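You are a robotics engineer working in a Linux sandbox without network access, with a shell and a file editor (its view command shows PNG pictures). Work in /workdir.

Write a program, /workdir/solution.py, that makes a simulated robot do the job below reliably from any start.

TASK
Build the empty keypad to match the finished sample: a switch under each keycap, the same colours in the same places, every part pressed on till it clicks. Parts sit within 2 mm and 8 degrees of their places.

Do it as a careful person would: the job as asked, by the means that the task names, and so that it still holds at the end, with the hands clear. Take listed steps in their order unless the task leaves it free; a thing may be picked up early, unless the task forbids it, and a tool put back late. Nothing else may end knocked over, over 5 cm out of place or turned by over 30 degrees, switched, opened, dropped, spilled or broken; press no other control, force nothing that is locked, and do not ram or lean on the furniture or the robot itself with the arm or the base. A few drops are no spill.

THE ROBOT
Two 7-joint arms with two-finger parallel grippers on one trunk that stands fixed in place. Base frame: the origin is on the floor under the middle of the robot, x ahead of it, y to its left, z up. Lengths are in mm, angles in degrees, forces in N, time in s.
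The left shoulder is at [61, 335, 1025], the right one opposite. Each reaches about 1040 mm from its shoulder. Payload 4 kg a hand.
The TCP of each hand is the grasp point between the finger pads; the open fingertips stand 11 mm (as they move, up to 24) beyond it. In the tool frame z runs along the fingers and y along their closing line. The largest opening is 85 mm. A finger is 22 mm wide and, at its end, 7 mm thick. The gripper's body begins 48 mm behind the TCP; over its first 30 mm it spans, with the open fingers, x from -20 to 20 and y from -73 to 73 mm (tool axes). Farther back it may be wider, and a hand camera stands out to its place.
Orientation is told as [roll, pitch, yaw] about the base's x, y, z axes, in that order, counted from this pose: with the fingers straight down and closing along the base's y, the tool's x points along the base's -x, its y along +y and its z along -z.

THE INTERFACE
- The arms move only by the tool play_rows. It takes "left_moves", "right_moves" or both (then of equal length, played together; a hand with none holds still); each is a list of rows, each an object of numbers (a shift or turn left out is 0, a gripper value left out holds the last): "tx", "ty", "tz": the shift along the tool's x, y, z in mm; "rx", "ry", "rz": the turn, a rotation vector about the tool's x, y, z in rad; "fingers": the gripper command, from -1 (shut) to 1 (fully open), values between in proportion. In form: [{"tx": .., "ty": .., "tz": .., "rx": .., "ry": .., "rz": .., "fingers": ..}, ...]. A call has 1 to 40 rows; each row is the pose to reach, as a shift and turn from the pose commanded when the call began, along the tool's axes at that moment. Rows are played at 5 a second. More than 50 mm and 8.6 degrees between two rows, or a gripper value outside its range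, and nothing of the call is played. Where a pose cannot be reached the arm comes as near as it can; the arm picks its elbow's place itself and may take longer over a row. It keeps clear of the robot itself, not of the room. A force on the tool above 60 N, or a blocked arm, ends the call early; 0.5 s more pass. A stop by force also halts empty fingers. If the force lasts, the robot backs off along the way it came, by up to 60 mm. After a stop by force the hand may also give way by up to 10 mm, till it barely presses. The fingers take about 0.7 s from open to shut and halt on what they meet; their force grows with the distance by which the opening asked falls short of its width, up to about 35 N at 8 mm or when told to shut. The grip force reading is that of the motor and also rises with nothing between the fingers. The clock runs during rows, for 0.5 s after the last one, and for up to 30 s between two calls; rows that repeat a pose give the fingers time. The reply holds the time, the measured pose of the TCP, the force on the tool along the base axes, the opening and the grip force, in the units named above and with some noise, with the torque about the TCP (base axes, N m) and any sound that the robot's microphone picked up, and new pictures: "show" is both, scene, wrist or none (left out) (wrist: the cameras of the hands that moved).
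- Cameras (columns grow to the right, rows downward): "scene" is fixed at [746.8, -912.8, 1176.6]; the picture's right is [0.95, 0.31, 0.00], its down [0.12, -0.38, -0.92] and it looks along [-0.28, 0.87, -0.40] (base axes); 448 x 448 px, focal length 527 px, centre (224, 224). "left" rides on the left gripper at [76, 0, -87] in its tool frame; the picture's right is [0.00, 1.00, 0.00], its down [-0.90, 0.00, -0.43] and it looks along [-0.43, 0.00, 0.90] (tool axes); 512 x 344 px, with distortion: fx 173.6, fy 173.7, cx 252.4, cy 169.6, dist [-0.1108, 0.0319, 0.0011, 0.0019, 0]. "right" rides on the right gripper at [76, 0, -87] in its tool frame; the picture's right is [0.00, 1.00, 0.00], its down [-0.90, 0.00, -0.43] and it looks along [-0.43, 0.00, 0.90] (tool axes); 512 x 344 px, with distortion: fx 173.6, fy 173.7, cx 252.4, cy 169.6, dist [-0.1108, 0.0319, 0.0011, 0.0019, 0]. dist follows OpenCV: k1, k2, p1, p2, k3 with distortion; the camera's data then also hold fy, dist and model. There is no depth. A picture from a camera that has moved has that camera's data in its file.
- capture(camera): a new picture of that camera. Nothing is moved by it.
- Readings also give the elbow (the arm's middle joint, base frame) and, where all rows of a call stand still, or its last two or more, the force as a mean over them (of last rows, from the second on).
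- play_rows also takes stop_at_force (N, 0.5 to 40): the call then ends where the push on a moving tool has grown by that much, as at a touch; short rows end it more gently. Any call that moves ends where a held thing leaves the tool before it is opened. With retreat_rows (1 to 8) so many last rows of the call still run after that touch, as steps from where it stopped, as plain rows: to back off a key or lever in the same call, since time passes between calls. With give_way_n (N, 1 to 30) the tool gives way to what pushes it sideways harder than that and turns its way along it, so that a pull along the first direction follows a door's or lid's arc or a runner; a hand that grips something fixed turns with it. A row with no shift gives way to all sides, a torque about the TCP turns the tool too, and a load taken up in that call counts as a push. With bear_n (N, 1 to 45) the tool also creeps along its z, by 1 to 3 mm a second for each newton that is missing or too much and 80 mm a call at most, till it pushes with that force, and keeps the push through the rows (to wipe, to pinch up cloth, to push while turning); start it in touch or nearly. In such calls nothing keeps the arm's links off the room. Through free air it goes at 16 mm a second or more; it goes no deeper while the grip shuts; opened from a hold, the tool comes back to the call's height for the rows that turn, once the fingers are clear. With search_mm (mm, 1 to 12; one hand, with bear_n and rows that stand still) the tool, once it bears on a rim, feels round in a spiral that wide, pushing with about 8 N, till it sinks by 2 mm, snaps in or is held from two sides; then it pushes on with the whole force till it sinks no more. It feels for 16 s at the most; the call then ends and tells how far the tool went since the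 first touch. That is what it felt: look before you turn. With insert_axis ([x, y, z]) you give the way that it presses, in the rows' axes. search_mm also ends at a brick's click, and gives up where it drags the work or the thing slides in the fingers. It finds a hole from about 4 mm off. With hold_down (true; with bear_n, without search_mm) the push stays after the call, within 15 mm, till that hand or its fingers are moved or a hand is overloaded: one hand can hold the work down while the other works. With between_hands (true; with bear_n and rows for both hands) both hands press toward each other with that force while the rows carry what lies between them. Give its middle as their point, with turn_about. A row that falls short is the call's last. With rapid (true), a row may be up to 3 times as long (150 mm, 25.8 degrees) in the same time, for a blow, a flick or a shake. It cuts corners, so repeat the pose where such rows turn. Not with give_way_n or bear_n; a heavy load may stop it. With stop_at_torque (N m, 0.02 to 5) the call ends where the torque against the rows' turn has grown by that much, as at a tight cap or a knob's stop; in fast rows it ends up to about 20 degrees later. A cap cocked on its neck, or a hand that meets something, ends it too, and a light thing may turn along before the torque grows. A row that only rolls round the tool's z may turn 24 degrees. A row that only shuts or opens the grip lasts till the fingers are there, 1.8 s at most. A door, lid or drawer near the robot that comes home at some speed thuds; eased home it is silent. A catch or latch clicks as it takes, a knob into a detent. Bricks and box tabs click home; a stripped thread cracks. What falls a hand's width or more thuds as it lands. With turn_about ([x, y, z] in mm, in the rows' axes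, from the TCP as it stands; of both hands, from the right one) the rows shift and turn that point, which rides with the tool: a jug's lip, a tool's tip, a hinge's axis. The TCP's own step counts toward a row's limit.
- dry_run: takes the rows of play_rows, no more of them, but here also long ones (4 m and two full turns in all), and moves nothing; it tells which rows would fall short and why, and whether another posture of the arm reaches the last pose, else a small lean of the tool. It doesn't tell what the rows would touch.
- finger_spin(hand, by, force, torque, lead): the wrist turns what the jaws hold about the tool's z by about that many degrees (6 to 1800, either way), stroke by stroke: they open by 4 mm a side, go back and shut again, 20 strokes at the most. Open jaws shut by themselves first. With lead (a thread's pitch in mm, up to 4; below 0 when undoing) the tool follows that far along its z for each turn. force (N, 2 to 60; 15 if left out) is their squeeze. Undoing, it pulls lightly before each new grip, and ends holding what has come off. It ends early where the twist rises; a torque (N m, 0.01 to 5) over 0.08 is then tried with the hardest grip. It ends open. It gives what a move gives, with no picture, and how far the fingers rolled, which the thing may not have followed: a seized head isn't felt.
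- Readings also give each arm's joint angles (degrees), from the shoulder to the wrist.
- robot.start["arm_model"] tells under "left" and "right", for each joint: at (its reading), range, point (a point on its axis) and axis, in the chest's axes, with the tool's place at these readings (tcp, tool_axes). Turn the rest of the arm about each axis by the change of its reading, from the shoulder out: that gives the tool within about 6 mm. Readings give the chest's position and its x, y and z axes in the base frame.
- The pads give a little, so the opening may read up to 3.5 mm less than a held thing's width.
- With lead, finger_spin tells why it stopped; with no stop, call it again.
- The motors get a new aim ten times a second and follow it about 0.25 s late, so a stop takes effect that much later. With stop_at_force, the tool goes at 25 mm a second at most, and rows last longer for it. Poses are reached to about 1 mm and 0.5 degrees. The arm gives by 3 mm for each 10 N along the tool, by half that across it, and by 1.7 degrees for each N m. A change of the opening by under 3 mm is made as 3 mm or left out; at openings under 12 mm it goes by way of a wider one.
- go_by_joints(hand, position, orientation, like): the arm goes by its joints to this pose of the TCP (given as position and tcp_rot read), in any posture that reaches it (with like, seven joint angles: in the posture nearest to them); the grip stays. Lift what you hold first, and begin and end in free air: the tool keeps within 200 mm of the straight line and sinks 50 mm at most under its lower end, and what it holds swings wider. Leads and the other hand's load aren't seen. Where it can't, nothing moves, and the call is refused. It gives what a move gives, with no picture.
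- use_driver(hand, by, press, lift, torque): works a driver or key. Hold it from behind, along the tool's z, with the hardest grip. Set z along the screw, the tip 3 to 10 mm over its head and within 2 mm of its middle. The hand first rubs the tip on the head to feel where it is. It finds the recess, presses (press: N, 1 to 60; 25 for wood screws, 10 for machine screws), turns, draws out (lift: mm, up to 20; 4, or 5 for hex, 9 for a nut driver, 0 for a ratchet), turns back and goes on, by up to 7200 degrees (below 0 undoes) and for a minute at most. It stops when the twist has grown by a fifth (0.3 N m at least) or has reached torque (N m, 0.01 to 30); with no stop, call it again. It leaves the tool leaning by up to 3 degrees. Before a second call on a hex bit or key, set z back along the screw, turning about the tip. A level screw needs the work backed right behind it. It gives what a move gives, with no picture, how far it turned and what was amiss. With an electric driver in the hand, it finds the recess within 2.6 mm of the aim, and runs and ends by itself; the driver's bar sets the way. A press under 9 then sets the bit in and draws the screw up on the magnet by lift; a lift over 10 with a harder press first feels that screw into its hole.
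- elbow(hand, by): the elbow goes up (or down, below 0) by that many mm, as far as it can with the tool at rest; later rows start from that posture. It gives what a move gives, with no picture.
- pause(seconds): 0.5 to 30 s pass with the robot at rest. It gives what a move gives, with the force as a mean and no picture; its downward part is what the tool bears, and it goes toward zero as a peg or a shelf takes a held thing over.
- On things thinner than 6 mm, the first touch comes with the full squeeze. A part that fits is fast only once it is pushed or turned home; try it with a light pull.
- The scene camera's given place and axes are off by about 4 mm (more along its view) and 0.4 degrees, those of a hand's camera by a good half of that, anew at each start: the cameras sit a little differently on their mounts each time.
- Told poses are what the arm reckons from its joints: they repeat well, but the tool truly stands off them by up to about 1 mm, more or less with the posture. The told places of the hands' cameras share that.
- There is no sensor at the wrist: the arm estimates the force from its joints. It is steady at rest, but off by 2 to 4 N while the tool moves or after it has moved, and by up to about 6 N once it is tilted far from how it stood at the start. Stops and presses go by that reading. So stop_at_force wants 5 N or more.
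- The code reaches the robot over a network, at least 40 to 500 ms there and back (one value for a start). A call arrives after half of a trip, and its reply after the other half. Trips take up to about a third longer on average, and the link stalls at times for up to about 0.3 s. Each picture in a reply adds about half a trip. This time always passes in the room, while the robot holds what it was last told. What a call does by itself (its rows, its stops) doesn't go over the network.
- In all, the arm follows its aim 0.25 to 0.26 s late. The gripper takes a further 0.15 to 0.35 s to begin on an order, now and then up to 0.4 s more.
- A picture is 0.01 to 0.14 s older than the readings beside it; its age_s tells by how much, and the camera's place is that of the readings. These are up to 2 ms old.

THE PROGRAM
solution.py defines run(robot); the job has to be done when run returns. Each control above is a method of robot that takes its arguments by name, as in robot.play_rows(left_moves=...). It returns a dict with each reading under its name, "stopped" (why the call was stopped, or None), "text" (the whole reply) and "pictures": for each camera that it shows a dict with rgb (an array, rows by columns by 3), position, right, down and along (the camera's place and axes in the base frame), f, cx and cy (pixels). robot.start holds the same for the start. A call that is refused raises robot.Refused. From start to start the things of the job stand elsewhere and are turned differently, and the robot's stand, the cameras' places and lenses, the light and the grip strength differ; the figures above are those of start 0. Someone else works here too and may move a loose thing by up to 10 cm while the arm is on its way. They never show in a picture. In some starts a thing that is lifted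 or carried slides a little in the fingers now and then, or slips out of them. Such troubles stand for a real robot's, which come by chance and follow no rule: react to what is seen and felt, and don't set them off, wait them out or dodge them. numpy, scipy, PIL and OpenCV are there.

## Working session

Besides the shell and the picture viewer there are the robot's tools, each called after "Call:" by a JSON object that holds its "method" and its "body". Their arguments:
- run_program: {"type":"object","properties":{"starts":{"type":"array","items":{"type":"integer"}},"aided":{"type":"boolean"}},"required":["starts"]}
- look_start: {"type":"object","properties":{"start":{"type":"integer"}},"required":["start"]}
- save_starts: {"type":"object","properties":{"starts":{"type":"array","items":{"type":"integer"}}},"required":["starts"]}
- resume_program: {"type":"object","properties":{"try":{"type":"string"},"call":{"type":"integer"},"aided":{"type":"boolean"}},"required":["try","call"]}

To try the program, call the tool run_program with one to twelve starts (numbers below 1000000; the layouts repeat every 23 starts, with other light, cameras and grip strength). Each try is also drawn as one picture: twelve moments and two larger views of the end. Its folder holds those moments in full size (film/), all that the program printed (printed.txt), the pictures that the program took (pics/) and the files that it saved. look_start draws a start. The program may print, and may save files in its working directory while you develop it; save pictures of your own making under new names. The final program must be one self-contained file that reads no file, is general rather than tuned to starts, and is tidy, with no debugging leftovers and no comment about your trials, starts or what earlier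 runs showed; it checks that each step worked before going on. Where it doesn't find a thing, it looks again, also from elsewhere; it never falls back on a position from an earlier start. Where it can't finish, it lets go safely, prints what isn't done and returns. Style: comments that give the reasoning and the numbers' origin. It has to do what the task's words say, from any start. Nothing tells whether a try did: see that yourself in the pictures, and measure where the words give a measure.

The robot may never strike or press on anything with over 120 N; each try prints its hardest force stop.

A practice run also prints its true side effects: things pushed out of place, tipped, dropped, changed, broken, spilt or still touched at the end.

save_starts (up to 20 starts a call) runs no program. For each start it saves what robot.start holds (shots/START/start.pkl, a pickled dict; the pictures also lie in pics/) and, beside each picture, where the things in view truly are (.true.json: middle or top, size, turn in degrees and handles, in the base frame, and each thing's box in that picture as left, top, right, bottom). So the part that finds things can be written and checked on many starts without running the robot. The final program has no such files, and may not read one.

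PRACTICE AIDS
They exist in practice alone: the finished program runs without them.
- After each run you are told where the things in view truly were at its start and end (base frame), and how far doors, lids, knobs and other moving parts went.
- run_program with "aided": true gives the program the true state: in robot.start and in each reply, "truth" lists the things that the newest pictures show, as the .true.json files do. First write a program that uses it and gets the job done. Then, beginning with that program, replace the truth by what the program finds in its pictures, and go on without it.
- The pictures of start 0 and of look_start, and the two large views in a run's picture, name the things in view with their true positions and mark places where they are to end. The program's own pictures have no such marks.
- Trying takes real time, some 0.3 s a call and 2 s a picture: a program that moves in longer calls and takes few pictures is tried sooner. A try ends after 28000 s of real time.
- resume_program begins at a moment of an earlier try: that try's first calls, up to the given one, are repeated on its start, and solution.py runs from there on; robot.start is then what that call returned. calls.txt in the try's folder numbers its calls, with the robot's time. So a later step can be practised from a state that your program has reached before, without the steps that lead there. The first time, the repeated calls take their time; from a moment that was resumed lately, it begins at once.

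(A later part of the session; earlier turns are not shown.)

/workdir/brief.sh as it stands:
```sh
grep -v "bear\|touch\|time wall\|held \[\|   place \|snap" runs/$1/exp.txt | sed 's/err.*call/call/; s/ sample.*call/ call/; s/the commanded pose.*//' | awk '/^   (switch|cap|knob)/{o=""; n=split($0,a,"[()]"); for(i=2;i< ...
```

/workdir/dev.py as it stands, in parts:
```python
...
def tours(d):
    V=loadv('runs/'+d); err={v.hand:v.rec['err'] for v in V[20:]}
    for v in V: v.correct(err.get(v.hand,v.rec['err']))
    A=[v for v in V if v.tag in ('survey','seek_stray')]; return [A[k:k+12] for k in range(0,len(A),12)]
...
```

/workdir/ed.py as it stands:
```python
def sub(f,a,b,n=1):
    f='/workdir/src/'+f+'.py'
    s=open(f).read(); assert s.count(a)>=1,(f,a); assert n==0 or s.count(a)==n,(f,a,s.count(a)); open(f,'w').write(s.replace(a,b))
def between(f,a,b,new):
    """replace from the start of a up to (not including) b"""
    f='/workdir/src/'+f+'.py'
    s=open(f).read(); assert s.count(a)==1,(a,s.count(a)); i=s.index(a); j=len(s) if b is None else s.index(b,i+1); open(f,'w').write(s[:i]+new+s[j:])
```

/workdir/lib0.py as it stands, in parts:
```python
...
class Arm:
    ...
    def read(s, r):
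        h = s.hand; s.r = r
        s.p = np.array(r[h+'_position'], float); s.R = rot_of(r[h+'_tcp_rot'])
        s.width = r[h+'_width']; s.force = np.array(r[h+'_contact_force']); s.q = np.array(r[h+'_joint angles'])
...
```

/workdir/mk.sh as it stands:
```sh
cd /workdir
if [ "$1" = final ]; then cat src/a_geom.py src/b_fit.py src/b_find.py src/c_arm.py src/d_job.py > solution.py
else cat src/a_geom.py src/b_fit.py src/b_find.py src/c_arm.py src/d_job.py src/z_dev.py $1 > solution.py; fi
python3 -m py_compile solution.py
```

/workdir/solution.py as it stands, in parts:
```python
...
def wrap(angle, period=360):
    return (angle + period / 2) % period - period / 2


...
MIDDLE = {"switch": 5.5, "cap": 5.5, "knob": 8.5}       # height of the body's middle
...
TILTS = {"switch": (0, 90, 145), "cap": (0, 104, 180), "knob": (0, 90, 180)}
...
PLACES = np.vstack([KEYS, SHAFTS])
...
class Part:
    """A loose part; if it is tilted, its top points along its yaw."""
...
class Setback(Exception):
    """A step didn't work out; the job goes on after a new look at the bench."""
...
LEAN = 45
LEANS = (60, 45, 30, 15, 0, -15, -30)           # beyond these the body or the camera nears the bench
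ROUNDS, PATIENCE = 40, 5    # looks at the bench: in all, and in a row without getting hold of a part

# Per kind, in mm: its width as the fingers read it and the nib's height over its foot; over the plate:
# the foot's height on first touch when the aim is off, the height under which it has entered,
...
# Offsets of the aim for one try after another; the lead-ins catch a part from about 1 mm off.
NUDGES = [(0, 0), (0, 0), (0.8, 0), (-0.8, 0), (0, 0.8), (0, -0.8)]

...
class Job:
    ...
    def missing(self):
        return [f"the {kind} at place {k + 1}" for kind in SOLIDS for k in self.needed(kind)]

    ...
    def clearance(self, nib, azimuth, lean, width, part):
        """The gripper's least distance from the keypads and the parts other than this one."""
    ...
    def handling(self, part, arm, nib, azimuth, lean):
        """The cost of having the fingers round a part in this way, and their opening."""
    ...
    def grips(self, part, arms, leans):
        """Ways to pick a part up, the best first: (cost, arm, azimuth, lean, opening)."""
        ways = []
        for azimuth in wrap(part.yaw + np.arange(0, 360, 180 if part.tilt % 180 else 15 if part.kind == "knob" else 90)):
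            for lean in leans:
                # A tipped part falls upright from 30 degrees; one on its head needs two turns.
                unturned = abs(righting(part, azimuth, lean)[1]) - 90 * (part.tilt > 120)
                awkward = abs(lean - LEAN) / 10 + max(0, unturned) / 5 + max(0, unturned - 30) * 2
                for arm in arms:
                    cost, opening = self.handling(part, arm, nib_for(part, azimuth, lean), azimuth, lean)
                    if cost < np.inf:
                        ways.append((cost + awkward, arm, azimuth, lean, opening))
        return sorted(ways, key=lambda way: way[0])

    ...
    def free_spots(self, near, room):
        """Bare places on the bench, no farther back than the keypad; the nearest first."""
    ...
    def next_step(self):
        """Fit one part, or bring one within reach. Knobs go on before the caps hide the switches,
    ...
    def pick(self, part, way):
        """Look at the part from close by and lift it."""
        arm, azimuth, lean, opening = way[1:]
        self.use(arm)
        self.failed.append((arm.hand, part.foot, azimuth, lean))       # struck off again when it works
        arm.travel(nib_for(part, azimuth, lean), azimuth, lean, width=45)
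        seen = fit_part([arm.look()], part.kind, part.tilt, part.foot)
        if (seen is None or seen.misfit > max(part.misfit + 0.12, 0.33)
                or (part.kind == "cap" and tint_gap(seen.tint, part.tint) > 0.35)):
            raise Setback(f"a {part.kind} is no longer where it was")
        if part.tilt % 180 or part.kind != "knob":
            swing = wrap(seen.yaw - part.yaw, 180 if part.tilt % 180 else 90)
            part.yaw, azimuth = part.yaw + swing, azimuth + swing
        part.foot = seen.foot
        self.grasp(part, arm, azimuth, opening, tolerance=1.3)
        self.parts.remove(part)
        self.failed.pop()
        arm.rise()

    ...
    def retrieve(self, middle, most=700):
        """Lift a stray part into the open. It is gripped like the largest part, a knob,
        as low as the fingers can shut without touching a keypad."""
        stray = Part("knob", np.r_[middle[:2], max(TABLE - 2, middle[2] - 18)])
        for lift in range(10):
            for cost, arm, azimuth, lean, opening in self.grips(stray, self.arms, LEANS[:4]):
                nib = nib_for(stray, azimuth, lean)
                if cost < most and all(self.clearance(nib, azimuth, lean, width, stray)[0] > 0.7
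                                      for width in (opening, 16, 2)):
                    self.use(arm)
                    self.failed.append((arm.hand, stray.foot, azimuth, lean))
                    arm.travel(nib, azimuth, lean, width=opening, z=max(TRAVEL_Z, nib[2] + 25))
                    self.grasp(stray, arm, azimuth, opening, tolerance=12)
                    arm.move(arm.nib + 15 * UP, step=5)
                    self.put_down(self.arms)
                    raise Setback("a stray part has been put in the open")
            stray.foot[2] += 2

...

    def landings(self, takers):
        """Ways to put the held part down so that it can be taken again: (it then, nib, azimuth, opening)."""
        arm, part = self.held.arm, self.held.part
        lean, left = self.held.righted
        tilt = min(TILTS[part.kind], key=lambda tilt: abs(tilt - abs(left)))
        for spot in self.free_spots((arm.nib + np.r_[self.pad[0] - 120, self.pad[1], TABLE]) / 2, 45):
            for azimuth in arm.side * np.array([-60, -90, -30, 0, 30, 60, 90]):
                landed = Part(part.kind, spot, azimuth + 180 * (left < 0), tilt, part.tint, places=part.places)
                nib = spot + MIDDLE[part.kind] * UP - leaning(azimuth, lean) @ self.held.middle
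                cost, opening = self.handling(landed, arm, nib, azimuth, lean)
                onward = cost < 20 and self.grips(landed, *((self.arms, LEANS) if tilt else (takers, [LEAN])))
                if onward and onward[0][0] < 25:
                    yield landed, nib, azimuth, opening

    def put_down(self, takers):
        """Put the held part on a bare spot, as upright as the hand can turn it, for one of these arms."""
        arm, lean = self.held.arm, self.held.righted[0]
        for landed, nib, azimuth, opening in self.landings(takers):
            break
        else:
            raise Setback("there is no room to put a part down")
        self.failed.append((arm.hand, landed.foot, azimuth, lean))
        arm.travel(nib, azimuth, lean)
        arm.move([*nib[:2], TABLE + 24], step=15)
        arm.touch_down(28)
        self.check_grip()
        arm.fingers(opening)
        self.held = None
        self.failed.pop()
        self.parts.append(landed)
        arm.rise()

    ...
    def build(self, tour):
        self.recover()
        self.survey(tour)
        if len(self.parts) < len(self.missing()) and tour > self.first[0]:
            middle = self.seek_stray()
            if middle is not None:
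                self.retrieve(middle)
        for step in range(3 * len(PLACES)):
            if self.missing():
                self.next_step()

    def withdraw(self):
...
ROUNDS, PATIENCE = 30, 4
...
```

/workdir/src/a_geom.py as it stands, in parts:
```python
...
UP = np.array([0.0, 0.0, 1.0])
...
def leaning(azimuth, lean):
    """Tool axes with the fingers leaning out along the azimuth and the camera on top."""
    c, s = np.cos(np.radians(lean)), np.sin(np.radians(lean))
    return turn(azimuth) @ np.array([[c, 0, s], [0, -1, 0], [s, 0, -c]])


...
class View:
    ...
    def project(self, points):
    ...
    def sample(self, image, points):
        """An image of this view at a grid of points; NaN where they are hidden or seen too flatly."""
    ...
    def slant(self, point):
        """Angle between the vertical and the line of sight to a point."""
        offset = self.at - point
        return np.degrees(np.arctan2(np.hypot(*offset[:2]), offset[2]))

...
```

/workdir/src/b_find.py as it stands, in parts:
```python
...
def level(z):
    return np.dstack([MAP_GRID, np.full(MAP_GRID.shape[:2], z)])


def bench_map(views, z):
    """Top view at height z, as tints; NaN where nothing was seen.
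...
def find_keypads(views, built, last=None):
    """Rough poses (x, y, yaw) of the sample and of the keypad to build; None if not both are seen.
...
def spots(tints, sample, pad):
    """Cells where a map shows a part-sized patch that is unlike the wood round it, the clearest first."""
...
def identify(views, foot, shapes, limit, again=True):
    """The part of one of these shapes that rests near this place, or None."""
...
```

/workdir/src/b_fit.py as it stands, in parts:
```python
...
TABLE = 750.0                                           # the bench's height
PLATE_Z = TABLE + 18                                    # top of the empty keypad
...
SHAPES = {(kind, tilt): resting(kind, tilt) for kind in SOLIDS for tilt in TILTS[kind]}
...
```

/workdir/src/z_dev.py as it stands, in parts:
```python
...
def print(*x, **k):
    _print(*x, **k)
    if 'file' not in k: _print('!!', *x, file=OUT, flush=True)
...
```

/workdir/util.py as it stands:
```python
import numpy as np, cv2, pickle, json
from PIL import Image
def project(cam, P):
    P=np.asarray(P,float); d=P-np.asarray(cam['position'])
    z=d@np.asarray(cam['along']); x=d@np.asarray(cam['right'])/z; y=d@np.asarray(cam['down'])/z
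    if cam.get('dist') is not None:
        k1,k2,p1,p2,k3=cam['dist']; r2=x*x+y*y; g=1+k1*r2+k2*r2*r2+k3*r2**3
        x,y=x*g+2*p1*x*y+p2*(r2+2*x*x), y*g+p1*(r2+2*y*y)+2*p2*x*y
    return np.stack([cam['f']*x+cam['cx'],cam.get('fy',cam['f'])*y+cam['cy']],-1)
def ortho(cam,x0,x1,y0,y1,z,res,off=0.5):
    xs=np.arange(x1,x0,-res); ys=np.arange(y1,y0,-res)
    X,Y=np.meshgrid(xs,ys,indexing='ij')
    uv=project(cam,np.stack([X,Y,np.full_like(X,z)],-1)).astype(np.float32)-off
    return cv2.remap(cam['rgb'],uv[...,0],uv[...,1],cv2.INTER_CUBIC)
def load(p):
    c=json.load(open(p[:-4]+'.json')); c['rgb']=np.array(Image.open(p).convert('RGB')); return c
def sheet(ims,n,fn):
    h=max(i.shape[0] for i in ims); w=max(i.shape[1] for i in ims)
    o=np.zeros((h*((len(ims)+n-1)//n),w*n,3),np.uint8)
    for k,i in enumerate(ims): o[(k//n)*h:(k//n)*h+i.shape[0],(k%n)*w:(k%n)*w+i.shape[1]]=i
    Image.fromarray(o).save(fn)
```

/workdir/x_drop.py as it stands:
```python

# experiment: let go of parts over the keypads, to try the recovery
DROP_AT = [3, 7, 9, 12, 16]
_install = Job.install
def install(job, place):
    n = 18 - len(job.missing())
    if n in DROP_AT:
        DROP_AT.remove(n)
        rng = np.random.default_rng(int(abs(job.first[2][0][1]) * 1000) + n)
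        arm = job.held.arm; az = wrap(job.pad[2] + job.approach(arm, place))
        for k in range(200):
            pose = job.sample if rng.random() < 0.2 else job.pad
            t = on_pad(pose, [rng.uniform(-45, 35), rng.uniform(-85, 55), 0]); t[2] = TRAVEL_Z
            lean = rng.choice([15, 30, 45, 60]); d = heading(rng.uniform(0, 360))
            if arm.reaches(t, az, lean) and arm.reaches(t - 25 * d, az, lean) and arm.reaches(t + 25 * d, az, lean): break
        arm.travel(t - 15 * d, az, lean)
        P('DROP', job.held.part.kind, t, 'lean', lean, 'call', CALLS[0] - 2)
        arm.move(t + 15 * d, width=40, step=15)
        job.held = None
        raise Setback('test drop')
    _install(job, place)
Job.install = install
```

```bash
cd /workdir && cat > t5.py <<'E'
from dev import *
out=[]
for run in sys.argv[2:]:
    T=tours(run)
    if not T or len(T[0])<12: continue
    s0,p0=find_keypads(T[0],[None]*10); seen=set()
    for k,S in enumerate(T):
        built=S[0].rec['built']; key=k%3
        if S[0].tag!='survey' or key in seen or len(S)<12 or all(built[8:]): continue
        seen.add(key)
        t=bench_map(S,TABLE+11); o=[]
        for cell in spots(t,s0,p0):
            foot=level(TABLE)[cell]
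            p=identify(S,foot,[('knob',0)],0.6)
            if p:
                q=identify(S,foot,[('cap',0),('switch',0)],0.6)
                if q is None or q.misfit>p.misfit:
                    o.append('(%.0f,%.0f %.2f)'%(*p.foot[:2],p.misfit))
                    vs=sorted(S,key=lambda v:v.slant(foot))[:3]; row=[]
                    for v in vs:
                        c=v.project(p.foot+8*UP).round().astype(int).clip(0,[511,343]); row.append(np.pad(v.rgb,((20,20),(20,20),(0,0)))[c[1]:c[1]+40,c[0]:c[0]+40])
                    out.append((p.misfit,run,k,np.uint8(np.hstack(row))))
        print(run,k,*o,flush=True)
    del T
pickle.dump(out,open(sys.argv[1],'wb'))
E
export OMP_NUM_THREADS=1; (timeout 540 python3 t5.py k1.pkl 020_start28 020_start33 020_start24 020_start25 018_start23 018_start26 > o1.txt 2>&1 &  timeout 540 python3 t5.py k2.pkl $(ls runs | grep 017) > o2.txt 2>&1; wait); cat o1.txt o2.txt
```

```text
020_start28 0 (665,180 0.23) (626,62 0.17)
020_start28 1 (665,179 0.17) (665,179 0.17) (665,179 0.17) (665,179 0.17) (665,179 0.17) (626,63 0.22) (571,229 0.54) (707,370 0.49)
020_start28 2 (665,180 0.22) (626,62 0.15) (512,439 0.50)
020_start33 0 (655,326 0.27) (685,265 0.17)
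020_start33 1 (655,327 0.21) (655,327 0.21) (655,327 0.21) (655,327 0.21) (655,327 0.21) (655,327 0.21) (655,327 0.21) (655,327 0.21) (655,327 0.21) (655,327 0.21) (655,327 0.21) (655,327 0.21) (655,327 0.21) (655,327 0.21) (655,327 0.21) (655,327 0.21) (655,327 0.21) (655,327 0.21) (685,264 0.18)
020_start33 5 (655,327 0.21) (655,327 0.21) (655,327 0.21) (655,327 0.21) (655,327 0.21) (655,327 0.21) (655,327 0.21) (655,327 0.21) (655,327 0.21) (655,327 0.21) (655,327 0.21) (655,327 0.21) (655,327 0.21) (655,327 0.21) (655,327 0.21) (655,327 0.21) (655,327 0.21) (655,327 0.21) (655,327 0.21) (655,327 0.21) (655,327 0.21) (685,265 0.18)
020_start24 0 (571,19 0.20) (586,-74 0.17)
020_start24 1 (571,20 0.19) (586,-74 0.20) (716,-184 0.54)
020_start24 2 (571,20 0.22) (571,20 0.22) (571,20 0.22) (571,20 0.22) (571,20 0.22) (571,19 0.20) (571,19 0.20) (571,20 0.22) (571,20 0.22) (571,19 0.31) (571,19 0.31) (571,19 0.30) (586,-74 0.16)
020_start25 0 (640,171 0.37) (623,127 0.24)
020_start25 1 (641,169 0.23) (622,128 0.30)
020_start25 2 (641,169 0.23) (641,169 0.23) (623,127 0.24)
018_start23 0 (543,-44 0.16) (609,-58 0.18)
018_start23 1 (542,-44 0.17) (542,-44 0.17) (542,-44 0.17) (609,-58 0.17) (691,71 0.45)
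018_start23 2 (543,-44 0.20) (608,-58 0.18) (543,-44 0.20)
018_start26 0 (651,104 0.19) (664,197 0.22)
018_start26 1 (651,104 0.23) (664,197 0.19) (766,154 0.52)
018_start26 2 (650,104 0.19) (664,197 0.19) (765,151 0.43)
017_start1 0 (572,19 0.22) (586,-74 0.17)
017_start1 1 (586,-74 0.16) (571,20 0.19) (571,20 0.19)
017_start10 0 (656,327 0.19) (686,265 0.15)
017_start10 1 (656,327 0.18) (656,327 0.18) (656,327 0.18) (656,327 0.18) (656,327 0.18) (656,327 0.18) (656,327 0.18) (656,327 0.18) (656,327 0.18) (656,327 0.18) (656,327 0.18) (656,327 0.18) (656,327 0.18) (656,327 0.18) (656,327 0.18) (656,327 0.18) (656,327 0.18) (656,327 0.18) (686,264 0.15)
017_start11 0 (675,73 0.19) (591,43 0.16)
017_start11 1 (675,73 0.23) (675,73 0.23) (591,44 0.16)
017_start5 0 (666,180 0.25) (626,62 0.23)
017_start6 0 (655,89 0.21) (674,209 0.27) (856,286 0.47)
017_start6 1 (655,90 0.26) (674,209 0.26) (809,223 0.46)
017_start6 2 (655,89 0.18) (655,89 0.18) (655,89 0.18) (655,89 0.18) (655,89 0.18) (675,209 0.25)
017_start7 0 (628,180 0.24) (784,126 0.24)
017_start8 0 (631,204 0.19) (719,165 0.15)
017_start8 1 (631,205 0.18) (719,165 0.15)
017_start9 0 (666,137 0.16) (666,137 0.16) (666,137 0.16) (666,137 0.16) (666,137 0.16) (666,137 0.16) (761,311 0.16)
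```

```bash
cd /workdir && cp -r src src_v3 && cat > e1.py <<'E'
from ed import *
s=open('src/a_geom.py').read()
open('src/a_geom.py','w').write('''"""Builds the empty keypad to match the finished sample.

The hand cameras picture the bench and are calibrated on the empty keypad's sockets. Parts are found
by fitting their shapes, and matched to the sample's places by colour. Each one is looked at before it
is gripped and again in the fingers, set on its place and pressed until it is heard to click: first the
switches, then the knobs and the keycaps. Whatever goes wrong is a Setback, after which the hands are
emptied and the bench is looked at anew.

Lengths are in mm, angles in degrees, forces in N; places are in the base frame unless said otherwise.
"""
'''+s)
F='d_job'
between(F,'    def landings(self','        self.failed.append((arm.hand, landed.foot','''    def landing(self, takers):
        """Where the held part goes down, if possible so that it can be taken again: it then, nib, azimuth, opening."""
        arm, part = self.held.arm, self.held.part
        lean, left = self.held.righted
        tilt = min(TILTS[part.kind], key=lambda tilt: abs(tilt - abs(left)))
        safe = []
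        for spot in self.free_spots((arm.nib + np.r_[self.pad[0] - 120, self.pad[1], TABLE]) / 2, 45):
            for azimuth in arm.side * np.array([-60, -90, -30, 0, 30, 60, 90]):
                landed = Part(part.kind, spot, azimuth + 180 * (left < 0), tilt, part.tint, places=part.places)
                nib = spot + MIDDLE[part.kind] * UP - leaning(azimuth, lean) @ self.held.middle
                cost, opening = self.handling(landed, arm, nib, azimuth, lean)
                if cost < 20:
                    safe.append((landed, nib, azimuth, opening))
                    onward = self.grips(landed, *((self.arms, LEANS) if tilt else (takers, [LEAN])))
                    if onward and onward[0][0] < 25:
                        return safe[-1]
        if not safe:
            raise Setback("there is no room to put a part down")
        return safe[0]

    def put_down(self, takers):
        """Put the held part on a bare spot, as upright as the hand can turn it, for one of these arms."""
        arm, lean = self.held.arm, self.held.righted[0]
        landed, nib, azimuth, opening = self.landing(takers)
''')
sub(F,'''ROUNDS, PATIENCE = 40, 5    # looks at the bench: in all, and in a row without getting hold of a part
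''','''ROUNDS, PATIENCE = 40, 5    # looks at the bench: in all, and in a row without getting hold of a part
GRASPS = 90                 # in all: five for each part
''')
sub(F,'''        for step in range(3 * len(PLACES)):
            if self.missing():
                self.next_step()
''','''        while self.missing() and self.grasps < GRASPS:
            self.next_step()
''')
sub(F,'NUDGES = [(0, 0), (0, 0), (0.8, 0), (-0.8, 0), (0, 0.8), (0, -0.8)]','''NUDGES = [(0, 0), (0, 0), (0.8, 0), (-0.8, 0), (0, 0.8), (0, -0.8),
          (1.3, 1.3), (-1.3, -1.3), (1.3, -1.3), (-1.3, 1.3)]''')
sub(F,'max(part.misfit + 0.12, 0.33)','max(part.misfit + 0.15, 0.38)')
sub(F,'''                if cost < most and all(self.clearance(nib, azimuth, lean, width, stray)[0] > 0.7
                                      for width''','''                if cost < most and all(self.clearance(nib, azimuth, lean, width, stray)[0] > 0.7
                                       for width''')
E
python3 e1.py && sh mk.sh final && cat > lint.py <<'E'
import ast,re,sys
s=open('solution.py').read(); t=ast.parse(s)
names=set()
for n in ast.walk(t):
    if isinstance(n,(ast.FunctionDef,ast.ClassDef)): names.add(n.name)
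    if isinstance(n,ast.Attribute) and isinstance(n.ctx,ast.Store): names.add(n.attr)
for n in t.body:
    if isinstance(n,ast.Assign): names|={x.id for tg in n.targets for x in ast.walk(tg) if isinstance(x,ast.Name)}
    if isinstance(n,(ast.Import,ast.ImportFrom)): names|={a.asname or a.name for a in n.names}
loads={n.id for n in ast.walk(t) if isinstance(n,ast.Name) and isinstance(n.ctx,ast.Load)}|{n.attr for n in ast.walk(t) if isinstance(n,ast.Attribute) and isinstance(n.ctx,ast.Load)}
print('unused',sorted(names-loads))
for f in ast.walk(t):
    if isinstance(f,ast.FunctionDef):
        ld={n.id for n in ast.walk(f) if isinstance(n,ast.Name) and isinstance(n.ctx,ast.Load)}
        u={a.arg for a in f.args.args}-ld-{'self'}
        if u: print('args',f.name,u)
print('long',[(i+1,len(l)) for i,l in enumerate(s.splitlines()) if len(l)>120],'lines',len(s.splitlines()))
E
python3 lint.py
```

```text
unused ['__init__', 'run']
long [(1083, 121)] lines 1359
```

```bash
cd /workdir && sed -n 1083p solution.py; cat > e1.py <<'E'
from ed import *
sub('d_job','''        for azimuth in wrap(part.yaw + np.arange(0, 360, 180 if part.tilt % 180 else 15 if part.kind == "knob" else 90)):
''','''        step = 180 if part.tilt % 180 else 15 if part.kind == "knob" else 90       # from face to face
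        for azimuth in wrap(part.yaw + np.arange(0, 360, step)):
''')
E
python3 e1.py; sh mk.sh final; python3 lint.py; sh mk.sh x_drop.py
```

```text
        for azimuth in wrap(part.yaw + np.arange(0, 360, 180 if part.tilt % 180 else 15 if part.kind == "knob" else 90)):
unused ['__init__', 'run']
long [] lines 1360
```

Call:
{"method": "run_program", "body": {"starts": [28,25,27,29], "aided": true}}

```text
start 28: the program ran to its end; ended at 2084 s after 1384 calls; force stops 0; side effects: none; picture: runs/021_start28/film.png
truly, at the start (base frame, mm): key switch middle [593.0, 163.0, 758.0], turned 97.0 degrees; key switch middle [662.0, 346.0, 758.0], turned 25.0 degrees; key switch middle [563.0, 248.0, 758.0], turned 178.0 degrees; key switch middle [538.0, 110.0, 758.0], turned -161.0 degrees; key switch middle [656.0, 253.0, 758.0], turned -49.0 degrees; key switch middle [609.0, 15.0, 758.0], turned -158.0 degrees; key switch middle [652.0, 468.0, 758.0], turned -68.0 degrees; key switch middle [612.0, 276.0, 758.0], turned 123.0 degrees; green keycap middle [562.0, 47.0, 756.0], turned 10.0 degrees; white keycap middle [581.0, 116.0, 756.0], turned -72.0 degrees; red keycap middle [547.0, -321.0, 756.0], turned 11.0 degrees; blue keycap middle [552.0, -23.0, 756.0], turned 127.0 degrees; orange keycap middle [554.0, -120.0, 756.0], turned -76.0 degrees; purple keycap middle [542.0, -184.0, 756.0], turned 18.0 degrees; yellow keycap middle [737.0, -316.0, 756.0], turned 38.0 degrees; black keycap middle [628.0, -192.0, 756.0], turned 46.0 degrees
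truly, at the end (base frame, mm): key switch middle [717.0, 93.0, 771.0], turned -90.0 degrees; key switch middle [675.0, 93.0, 771.0], turned 89.0 degrees; green keycap middle [717.0, 93.0, 780.0], turned 89.0 degrees; white keycap middle [717.0, 68.0, 780.0], turned -1.0 degrees; red keycap middle [716.0, 43.0, 780.0], turned -2.0 degrees; blue keycap middle [716.0, 18.0, 780.0], turned 180.0 degrees; orange keycap middle [675.0, 93.0, 780.0], turned -91.0 degrees; purple keycap middle [675.0, 68.0, 780.0], turned -1.0 degrees; yellow keycap middle [674.0, 43.0, 780.0], turned 90.0 degrees; black keycap middle [674.0, 18.0, 780.0], turned 90.0 degrees; silver knob middle [673.0, -15.0, 779.0], turned 149.0 degrees
Setback: test drop
Setback: a stray part has been put in the open
Setback: test drop
Setback: a stray part has been put in the open
Setback: a tipped switch has been turned, and may have fallen either way
Setback: test drop
Setback: a stray part has been put in the open
Setback: test drop
Setback: test drop
Setback: it found no way there; nothing moved
Setback: it found no way there; nothing moved
Setback: a tipped cap has been turned, and may have fallen either way
Done: every part clicked into its place.

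start 25: the program ran to its end; ended at 3100 s after 1718 calls; force stops 0; side effects: none; picture: runs/021_start25/film.png
truly, at the start (base frame, mm): key switch middle [737.0, 200.0, 758.0], turned 113.0 degrees; key switch middle [588.0, -67.0, 758.0], turned 1.0 degrees; key switch middle [595.0, 178.0, 758.0], turned -152.0 degrees; key switch middle [630.0, -56.0, 758.0], turned -67.0 degrees; key switch middle [613.0, 47.0, 758.0], turned 90.0 degrees; key switch middle [784.0, 260.0, 758.0], turned -172.0 degrees; key switch middle [740.0, 150.0, 758.0], turned -61.0 degrees; key switch middle [780.0, 77.0, 758.0], turned 33.0 degrees; green keycap middle [592.0, -130.0, 756.0], turned -101.0 degrees; white keycap middle [567.0, -459.0, 756.0], turned 129.0 degrees; red keycap middle [590.0, -300.0, 756.0], turned -171.0 degrees; blue keycap middle [783.0, -270.0, 756.0], turned -34.0 degrees; orange keycap middle [596.0, -255.0, 756.0], turned -167.0 degrees; purple keycap middle [659.0, -117.0, 756.0], turned -38.0 degrees; yellow keycap middle [682.0, 2.0, 756.0], turned -15.0 degrees; black keycap middle [779.0, 16.0, 756.0], turned 0.0 degrees
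truly, at the end (base frame, mm): key switch middle [726.0, -135.0, 771.0], turned 179.0 degrees; key switch middle [726.0, -60.0, 771.0], turned 0.0 degrees; key switch middle [726.0, -85.0, 771.0], turned 90.0 degrees; key switch middle [726.0, -110.0, 771.0], turned 90.0 degrees; green keycap middle [768.0, -61.0, 780.0], turned 0.0 degrees; white keycap middle [768.0, -86.0, 780.0], turned -180.0 degrees; red keycap middle [768.0, -111.0, 780.0], turned 90.0 degrees; blue keycap middle [768.0, -136.0, 780.0], turned 90.0 degrees; orange keycap middle [726.0, -60.0, 780.0], turned 180.0 degrees; purple keycap middle [726.0, -85.0, 780.0], turned 0.0 degrees; yellow keycap middle [726.0, -110.0, 780.0], turned 0.0 degrees; black keycap middle [726.0, -135.0, 780.0], turned 89.0 degrees; gold knob middle [768.0, -169.0, 779.0], turned -145.0 degrees; silver knob middle [726.0, -168.0, 779.0], turned 5.0 degrees; sample keypad middle [762.0, -390.0, 771.0], turned -102.0 degrees
Setback: test drop
Setback: a tipped switch has been turned, and may have fallen either way
Setback: the fingers shut to 17.2 mm on a switch
Setback: a tipped switch has been turned, and may have fallen either way
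Setback: test drop
Setback: a stray part has been put in the open
Setback: a tipped switch has been turned, and may have fallen either way
Setback: test drop
Setback: a stray part has been put in the open
Setback: a cap is no longer where it was
Setback: test drop
Setback: a stray part has been put in the open
Setback: a cap is no longer where it was
Setback: test drop
Setback: a stray part has been put in the open
Setback: it found no way there; nothing moved
Setback: it found no way there; nothing moved
Setback: a cap is no longer where it was
Setback: a tipped cap has been turned, and may have fallen either way
Setback: a cap is no longer where it was
Done: every part clicked into its place.

start 27: the program ran to its end; ended at 2672 s after 1820 calls; force stops 0; side effects: none; picture: runs/021_start27/film.png
truly, at the start (base frame, mm): key switch middle [638.0, 296.0, 758.0], turned 37.0 degrees; key switch middle [652.0, 231.0, 758.0], turned 51.0 degrees; key switch middle [717.0, 339.0, 758.0], turned 9.0 degrees; key switch middle [674.0, 276.0, 758.0], turned 163.0 degrees; key switch middle [569.0, 195.0, 758.0], turned -1.0 degrees; key switch middle [556.0, 321.0, 758.0], turned -127.0 degrees; key switch middle [662.0, 470.0, 758.0], turned 18.0 degrees; key switch middle [563.0, 254.0, 758.0], turned 135.0 degrees; green keycap middle [595.0, -203.0, 756.0], turned 104.0 degrees; white keycap middle [685.0, -266.0, 756.0], turned -27.0 degrees; red keycap middle [583.0, -263.0, 756.0], turned 145.0 degrees; blue keycap middle [620.0, 35.0, 756.0], turned 37.0 degrees; orange keycap middle [625.0, -50.0, 756.0], turned -72.0 degrees; purple keycap middle [561.0, -150.0, 756.0], turned -79.0 degrees; yellow keycap middle [610.0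, 99.0, 756.0], turned -94.0 degrees; black keycap middle [534.0, -24.0, 756.0], turned 121.0 degrees
truly, at the end (base frame, mm): key switch middle [676.0, 144.0, 771.0], turned -1.0 degrees; key switch middle [718.0, 144.0, 771.0], turned 90.0 degrees; green keycap middle [718.0, 144.0, 780.0], turned 179.0 degrees; white keycap middle [718.0, 119.0, 780.0], turned -1.0 degrees; red keycap middle [718.0, 94.0, 780.0], turned -179.0 degrees; blue keycap middle [718.0, 69.0, 780.0], turned 90.0 degrees; orange keycap middle [676.0, 144.0, 780.0], turned 0.0 degrees; purple keycap middle [676.0, 119.0, 780.0], turned -90.0 degrees; yellow keycap middle [676.0, 94.0, 780.0], turned 1.0 degrees; black keycap middle [676.0, 69.0, 780.0], turned -180.0 degrees; gold knob middle [718.0, 36.0, 779.0], turned 77.0 degrees; silver knob middle [696.0, 40.0, 778.0], turned 140.0 degrees
Setback: test drop
Setback: test drop
Setback: a stray part has been put in the open
Setback: a tipped switch has been turned, and may have fallen either way
Setback: a tipped switch has been turned, and may have fallen either way
Setback: test drop
Setback: the left hand didn't get to [690.  50. 773.]: stopped in row 6 (left hand): the force on the tool changed by as much as was asked; the commanded pose now lies on the row's line, as far along as the tool got
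Setback: test drop
Setback: a tipped cap has been turned, and may have fallen either way
Setback: test drop
Setback: a tipped cap has been turned, and may have fallen either way
Setback: a tipped cap has been turned, and may have fallen either way
Setback: the right hand didn't get to [718. 143. 812.]: out of reach
Setback: the parts still needed are not to be seen
Setback: the parts still needed are not to be seen
Setback: the parts still needed are not to be seen
Setback: the parts still needed are not to be seen
Not done: the knob at place 10

start 29: the program ran to its end; ended at 2404 s after 1246 calls; force stops 0; side effects: none; picture: runs/021_start29/film.png
truly, at the start (base frame, mm): key switch middle [669.0, 255.0, 758.0], turned 75.0 degrees; key switch middle [724.0, 262.0, 758.0], turned -1.0 degrees; key switch middle [794.0, 312.0, 758.0], turned -50.0 degrees; key switch middle [751.0, 363.0, 758.0], turned 106.0 degrees; key switch middle [580.0, 91.0, 758.0], turned 65.0 degrees; key switch middle [640.0, 136.0, 758.0], turned -3.0 degrees; key switch middle [689.0, 356.0, 758.0], turned 145.0 degrees; key switch middle [623.0, 264.0, 758.0], turned 158.0 degrees; green keycap middle [692.0, -76.0, 756.0], turned 7.0 degrees; white keycap middle [790.0, -77.0, 756.0], turned 93.0 degrees; red keycap middle [590.0, -263.0, 756.0], turned 68.0 degrees; blue keycap middle [749.0, -66.0, 756.0], turned 179.0 degrees; orange keycap middle [677.0, -15.0, 756.0], turned 79.0 degrees; purple keycap middle [604.0, -78.0, 756.0], turned -148.0 degrees; yellow keycap middle [587.0, -22.0, 756.0], turned 69.0 degrees; black keycap middle [640.0, -276.0, 756.0], turned -119.0 degrees
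truly, at the end (base frame, mm): key switch middle [770.0, 93.0, 771.0], turned -91.0 degrees; key switch middle [728.0, 94.0, 771.0], turned -1.0 degrees; key switch middle [728.0, 69.0, 771.0], turned 179.0 degrees; green keycap middle [770.0, 93.0, 780.0], turned -91.0 degrees; white keycap middle [770.0, 68.0, 780.0], turned -91.0 degrees; red keycap middle [770.0, 43.0, 780.0], turned 90.0 degrees; blue keycap middle [769.0, 18.0, 780.0], turned 179.0 degrees; orange keycap middle [728.0, 94.0, 780.0], turned 89.0 degrees; purple keycap middle [728.0, 69.0, 780.0], turned 178.0 degrees; yellow keycap middle [728.0, 44.0, 780.0], turned 89.0 degrees; black keycap middle [727.0, 19.0, 780.0], turned -90.0 degrees; gold knob middle [769.0, -15.0, 779.0], turned 59.0 degrees; silver knob middle [727.0, -14.0, 779.0], turned 120.0 degrees
Setback: test drop
Setback: a tipped switch has been turned, and may have fallen either way
Setback: a tipped switch has been turned, and may have fallen either way
Setback: test drop
Setback: a stray part has been put in the open
Setback: test drop
Setback: a stray part has been put in the open
Setback: test drop
Setback: a tipped cap has been turned, and may have fallen either way
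Setback: a tipped cap has been turned, and may have fallen either way
Setback: test drop
Done: every part clicked into its place.
```

```bash
cd /workdir && sh brief.sh 021_start27 | cut -c1-150; grep -n -B12 -A3 "out of reach" runs/021_start27/exp.txt | cut -c1-130
```

```text
survey 0 pad [699.47 105.79  -0.01] call 42 |s 8 |c 8 |k 2
DROP switch [653.95  83.85 812.  ] lean 15 call 126
survey 1 pad [698.35 106.01   0.57] call 153 |s 5 |c 8 |k 2
DROP switch [724.88  29.87 812.  ] lean 15 call 269
survey 2 pad [697.66 106.1    0.81] call 296 |s 0 |c 8 |k 2
STRAY [742.5  25.  777. ] pic 77
   rough [742.5  25.  765. ] left -30.0 45 32.8
   got 18.0
   put down [576.  64. 750.] yaw -60 tilt 0
survey 3 pad [697.84 106.67   0.91] call 363 |s 1 (573,66 t145 0.11) |c 8 |k 2
pick switch [573.26  65.86] 31 t145 right cost 6 az 31 lean 0 open 27 call 363 pic 89
   put down [564.  76. 750.] yaw 60 tilt 90
survey 4 pad [697.92 106.44   0.77] call 402 |s 1 (562,74 t90 0.12) |c 8 |k 2
pick switch [562.17  74.04] 62 t90 right cost 12 az 62 lean 0 open 27 call 402 pic 102
   put down [564.  76. 750.] yaw 60 tilt 0
survey 5 pad [697.83 106.04   0.83] call 441 |s 1 |c 8 |k 2
DROP knob [680.29  51.64 812.  ] lean 30 call 494
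survey 6 pad [696.92 106.42  -0.12] call 523 |s 0 |c 8 |k 0
STRAY [690.   50.5 774. ] pic 146
   rough [690.   50.5 768. ] left -75.0 60 26.8
!! Setback: the left hand didn't get to [690.  50. 773.]: stopped in row 6 (left hand): the force on the tool changed by as much as was asked; 
survey 7 pad [697.04 106.25  -0.11] call 584 |s 0 |c 8 |k 0
STRAY [705.  40. 774.] pic 170
DROP cap [660.02 102.27 812.  ] lean 60 call 683
survey 8 pad [696.64 105.62  -0.06] call 712 |s 0 |c 5 (610,84 t104 0.15) |k 0
STRAY [705.  40. 774.] pic 204
pick cap [609.61  83.57] 310 t104 left cost 23 az -50 lean -15 open 30 call 801 pic 213
   put down [588. 136. 750.] yaw -60 tilt 0
survey 9 pad [696.73 106.36   0.02] call 840 |s 0 |c 2 |k 0
STRAY [705.  40. 774.] pic 238
DROP cap [653.97 113.32 812.  ] lean 60 call 894
survey 10 pad [696.61 105.92   0.06] call 923 |s 0 |c 1 (593,114 t180 0.09) |k 0
STRAY [705.  40. 774.] pic 266
pick cap [592.91 114.35] -2 t180 right cost 5 az 88 lean 60 open 30 call 951 pic 266
   put down [588. 112. 750.] yaw 120 tilt 104
survey 11 pad [696.65 105.89   0.13] call 990 |s 0 |c 1 (586,115 t104 0.08) |k 0
STRAY [705.  40. 774.] pic 291
pick cap [586.31 114.74] 120 t104 left cost 5 az -60 lean 60 open 30 call 1018 pic 291
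   put down [576. 112. 750.] yaw 120 tilt 0
survey 12 pad [696.23 105.83   0.02] call 1057 |s 0 |c 1 |k 0
STRAY [705.  40. 774.] pic 316
pick cap [577.32 107.87] 30 t0 right cost 2 az 30 lean 45 open 30 call 1085 pic 316
!! Setback: the right hand didn't get to [718. 143. 812.]: out of reach
survey 13 pad [696.37 105.8    0.03] call 1136 |s 0 |c 0 |k 0
STRAY [705.  40. 774.] pic 343
!! Setback: the parts still needed are not to be seen
survey 14 pad [696.46 105.84   0.12] call 1192 |s 0 |c 0 |k 0
STRAY [705.  40. 774.] pic 367
!! Setback: the parts still needed are not to be seen
survey 15 pad [696.55 106.07   0.13] call 1248 |s 0 |c 0 |k 0
STRAY [705.  40. 774.] pic 391
!! Setback: the parts still needed are not to be seen
survey 16 pad [696.63 105.81  -0.06] call 1304 |s 0 |c 0 |k 0
STRAY [705.  40. 774.] pic 415
!! Setback: the parts still needed are not to be seen
!! Not done: the knob at place 10
328-  time wall 3097 cpu 262 sim 2179 [('look', 316, 491), ('move', 726, 1914), ('sim', 0, 0)]
329-pick cap [577.32 107.87] 30 t0 right cost 2 az 30 lean 45 open 30 call 1085 pic 316
330-   picked [577.8  107.62] misfit 0.04 w 17.7 hang 2.9
331-   held [0.43 0.63 0.  ] 0.10
332-   place 0 pad [697.1  105.84   0.06] (2, 0, '0.09')
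333-    touch [0.7 0.3 7.6] F[-3. -1.  1.]
334-     bear 14 [0.4 0.1 7.5] F[-2.  1.  9.]
335-     bear 20 [0.4 0.1 7.3] F[-2.  1. 16.]
336-      [call 1102 t=2215] ['heard: snap'] [717.74 143.05 777.4 ] 17.7
337-     bear 26 [0.1 0.3 6.5] F[-3. -1. 24.]
338-     bear 0 [0.2 0.4 6.5] F[0. 1. 5.]
339-     bear 0 [0.1 0.6 6.3] F[0. 1. 1.]
340:!! Setback: the right hand didn't get to [718. 143. 812.]: out of reach
341-survey 13 pad [696.37 105.8    0.03] sample [ 726.89 -109.74    0.55] err [array([ 0.99, -1.51,  2.24,  0.31, -0.08,  0.11]), 
342-   switch 
343-   cap 
```

```bash
cd /workdir && grep -n "" runs/020_start25/calls.txt | sed -n '56,68p'; cp solution.py sol_keep.py; cat src/a_geom.py src/b_fit.py src/b_find.py src/c_arm.py > solution.py; cat >> solution.py <<'E'
def run(robot):
    r=robot.start
    print(r['text'][:900])
    print(robot.pause(seconds=1)['text'][:600])
E
cat > t6.py <<'E'
from dev import *
T=tours('021_start27')
for k in (-1,-2,-3,-4,-20):
    S=T[k]; p=identify(S,np.array([705,40,PLATE_Z]),[s for s in SHAPES if s[0]=='knob'],0.6)
    print(k,S[0].tag,p and (p.tilt,p.foot,p.misfit))
E
OMP_NUM_THREADS=1 timeout 200 python3 t6.py
```

```text
56:56 117.0 s play_rows
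57:57 117.5 s dry_run
58:58 120.2 s play_rows
59:59 121.4 s play_rows
60:60 122.0 s dry_run
61:61 126.8 s play_rows
62:62 128.1 s play_rows
63:63 146.0 s dry_run
64:64 151.5 s play_rows
65:65 156.2 s go_by_joints
66:66 156.6 s dry_run
67:67 162.8 s play_rows
68:68 163.1 s dry_run
-1 seek_stray None
-2 survey None
-3 seek_stray None
-4 survey None
-20 survey None
```

Call:
{"method": "resume_program", "body": {"try": "020_start25", "call": 64, "aided": true}}

```text
start 25: the program ran to its end; ended at 154 s after 1 calls; force stops 0; side effects: none; picture: runs/022_start25/film.png
truly, at the start (base frame, mm): key switch middle [737.0, 200.0, 758.0], turned 113.0 degrees; key switch middle [588.0, -67.0, 758.0], turned 1.0 degrees; key switch middle [595.0, 178.0, 758.0], turned -152.0 degrees; key switch middle [630.0, -56.0, 758.0], turned -67.0 degrees; key switch middle [613.0, 47.0, 758.0], turned 90.0 degrees; key switch middle [784.0, 260.0, 758.0], turned -172.0 degrees; key switch middle [740.0, 150.0, 758.0], turned -61.0 degrees; key switch middle [780.0, 77.0, 758.0], turned 33.0 degrees; green keycap middle [592.0, -130.0, 756.0], turned -101.0 degrees; white keycap middle [567.0, -459.0, 756.0], turned 129.0 degrees; red keycap middle [590.0, -300.0, 756.0], turned -171.0 degrees; blue keycap middle [783.0, -270.0, 756.0], turned -34.0 degrees; orange keycap middle [596.0, -255.0, 756.0], turned -167.0 degrees; purple keycap middle [659.0, -117.0, 756.0], turned -38.0 degrees; yellow keycap middle [682.0, 2.0, 756.0], turned -15.0 degrees; black keycap middle [779.0, 16.0, 756.0], turned 0.0 degrees
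truly, at the end (base frame, mm): key switch middle [737.0, 200.0, 758.0], turned 113.0 degrees; key switch middle [588.0, -67.0, 758.0], turned 1.0 degrees; key switch middle [595.0, 178.0, 758.0], turned -152.0 degrees; key switch middle [630.0, -56.0, 758.0], turned -67.0 degrees; key switch middle [613.0, 47.0, 758.0], turned 90.0 degrees; key switch middle [784.0, 260.0, 758.0], turned -172.0 degrees; key switch middle [740.0, 150.0, 758.0], turned -61.0 degrees; key switch middle [780.0, 77.0, 758.0], turned 33.0 degrees; green keycap middle [592.0, -130.0, 756.0], turned -101.0 degrees; white keycap middle [567.0, -459.0, 756.0], turned 129.0 degrees; red keycap middle [590.0, -300.0, 756.0], turned -171.0 degrees; blue keycap middle [783.0, -270.0, 756.0], turned -34.0 degrees; orange keycap middle [596.0, -255.0, 756.0], turned -167.0 degrees; purple keycap middle [659.0, -117.0, 756.0], turned -38.0 degrees; yellow keycap middle [682.0, 2.0, 756.0], turned -15.0 degrees; black keycap middle [779.0, 16.0, 756.0], turned 0.0 degrees
time_s: 151.5
left_position: [445.9, 501.4, 986.4]
left_tcp_rot: [0.0, 15.1, 179.7]
left_contact_force: [0.3, -2.6, 0.0]
left_torque: [0.57, -0.01, 0.12]
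left_width: 85.1
left_gripper_force: 0.1
left_joint angles: [-84.6, 33.5, -83.2, 107.3, 38.2, 57.0, -10.6]
left_elbow: [69.8, 557.1, 1379.1]
right_position: [445.1, -499.9, 985.6]
right_tcp_rot: [0.3, 14.9, 179.8]
right_contact_force: [-1.2, 0.0, -0.8]
right_torque: [-0.03, -0.31, 0.22]
right_width: 85.1
right_gripper_force: 0.2
right_joint angles: [-31.6, 10.3, -3.0, 109.1, -8.5, 47.6, 33.5]
right_elbow: [121.2, -374.0, 1439.0]
left joints allow a turn about the tool's z of: [220.0, -200.0]
chest position: [0.2, -0.2, 1024.8]
chest axes: [[1.0, 0.0, 0.0], [0.0, 1.0, 0.0], [0.0, 0.0, 1.0]]
time_s: 153.4
left_position: [446.3, 501.2, 986.7]
left_tcp_rot: [-0.1, 15.1, 179.6]
left_contact_force: [0.2, -2.4, -0.4]
left_mean force: [0.12, -2.4, -0.48]
left_torque: [0.56, -0.03, 0.12]
left_width: 85.1
left_gripper_force: 0.0
left_joint angles: [-84.5, 33.5, -83.2, 107.2, 38.2, 57.2, -10.6]
left_elbow: [70.9, 557.2, 1379.1]
right_position: [445.1, -499.9, 985.6]
right_tcp_rot: [0.3, 15.0, 179.8]
right_contact_force: [-1.2, 0.0, -0.8]
right_mean force: [-1.15, -0.1, -0.84]
right_torque: [-0.01, -0.32, 0.22]
right_width: 85.1
right_gripper_force: 0.1
right_joint angles: [-31.6, 10.3, -3.
```

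Call:
{"method": "resume_program", "body": {"try": "020_start25", "call": 67, "aided": true}}

```text
start 25: the program ran to its end; ended at 165 s after 1 calls; force stops 0; side effects: none; picture: runs/023_start25/film.png
truly, at the start (base frame, mm): key switch middle [737.0, 200.0, 758.0], turned 113.0 degrees; key switch middle [588.0, -67.0, 758.0], turned 1.0 degrees; key switch middle [595.0, 178.0, 758.0], turned -152.0 degrees; key switch middle [630.0, -56.0, 758.0], turned -67.0 degrees; key switch middle [613.0, 47.0, 758.0], turned 90.0 degrees; key switch middle [784.0, 260.0, 758.0], turned -172.0 degrees; key switch middle [740.0, 150.0, 758.0], turned -61.0 degrees; key switch middle [780.0, 77.0, 758.0], turned 33.0 degrees; green keycap middle [592.0, -130.0, 756.0], turned -101.0 degrees; white keycap middle [567.0, -459.0, 756.0], turned 129.0 degrees; red keycap middle [590.0, -300.0, 756.0], turned -171.0 degrees; blue keycap middle [783.0, -270.0, 756.0], turned -34.0 degrees; orange keycap middle [596.0, -255.0, 756.0], turned -167.0 degrees; purple keycap middle [659.0, -117.0, 756.0], turned -38.0 degrees; yellow keycap middle [682.0, 2.0, 756.0], turned -15.0 degrees; black keycap middle [779.0, 16.0, 756.0], turned 0.0 degrees
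truly, at the end (base frame, mm): key switch middle [737.0, 200.0, 758.0], turned 113.0 degrees; key switch middle [588.0, -67.0, 758.0], turned 1.0 degrees; key switch middle [595.0, 178.0, 758.0], turned -152.0 degrees; key switch middle [630.0, -56.0, 758.0], turned -67.0 degrees; key switch middle [613.0, 47.0, 758.0], turned 90.0 degrees; key switch middle [784.0, 260.0, 758.0], turned -172.0 degrees; key switch middle [740.0, 150.0, 758.0], turned -61.0 degrees; key switch middle [780.0, 77.0, 758.0], turned 33.0 degrees; green keycap middle [592.0, -130.0, 756.0], turned -101.0 degrees; white keycap middle [567.0, -459.0, 756.0], turned 129.0 degrees; red keycap middle [590.0, -300.0, 756.0], turned -171.0 degrees; blue keycap middle [783.0, -270.0, 756.0], turned -34.0 degrees; orange keycap middle [596.0, -255.0, 756.0], turned -167.0 degrees; purple keycap middle [659.0, -117.0, 756.0], turned -38.0 degrees; yellow keycap middle [682.0, 2.0, 756.0], turned -15.0 degrees; black keycap middle [779.0, 16.0, 756.0], turned 0.0 degrees
time_s: 162.8
left_position: [444.4, 499.9, 986.0]
left_tcp_rot: [0.0, 15.0, -180.0]
left_contact_force: [-0.5, -0.8, -0.4]
left_torque: [0.14, -0.18, 0.2]
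left_width: 85.1
left_gripper_force: 0.1
left_joint angles: [-31.4, 10.3, -2.4, 109.1, -9.2, 47.8, 34.5]
left_elbow: [120.8, 374.1, 1439.1]
right_position: [729.8, 146.7, 839.9]
right_tcp_rot: [-0.1, 45.3, -151.4]
right_contact_force: [-3.1, -0.8, 0.3]
right_torque: [-0.03, -0.5, 0.03]
right_width: 45.3
right_gripper_force: 0.2
right_joint angles: [42.3, 57.7, 9.2, 70.3, 4.4, 7.7, -15.9]
right_elbow: [327.2, -95.0, 1249.0]
right joints allow a turn about the tool's z of: [220.0, -240.0]
chest position: [0.2, -0.2, 1024.8]
chest axes: [[1.0, 0.0, 0.0], [0.0, 1.0, 0.0], [0.0, 0.0, 1.0]]
time_s: 164.6
left_position: [444.4, 499.8, 986.0]
left_tcp_rot: [0.0, 15.0, -180.0]
left_contact_force: [-0.5, -0.9, -0.5]
left_mean force: [-0.48, -0.92, -0.59]
left_torque: [0.16, -0.18, 0.19]
left_width: 85.1
left_gripper_force: 0.0
left_joint angles: [-31.4, 10.3, -2.4, 109.1, -9.2, 47.8, 34.5]
left_elbow: [120.8, 374.1, 1439.1]
right_position: [729.8, 146.7, 840.1]
right_tcp_rot: [-0.1, 45.3, -151.4]
right_contact_force: [-2.9, -1.1, 0.1]
right_mean force: [-2.97, -1.15, 0.11]
right_torque: [0.01, -0.5, 0.07]
right_width: 45.3
right_gripper_force: 0.1
right_joint angles: [42.2, 57.7, 9.2
```

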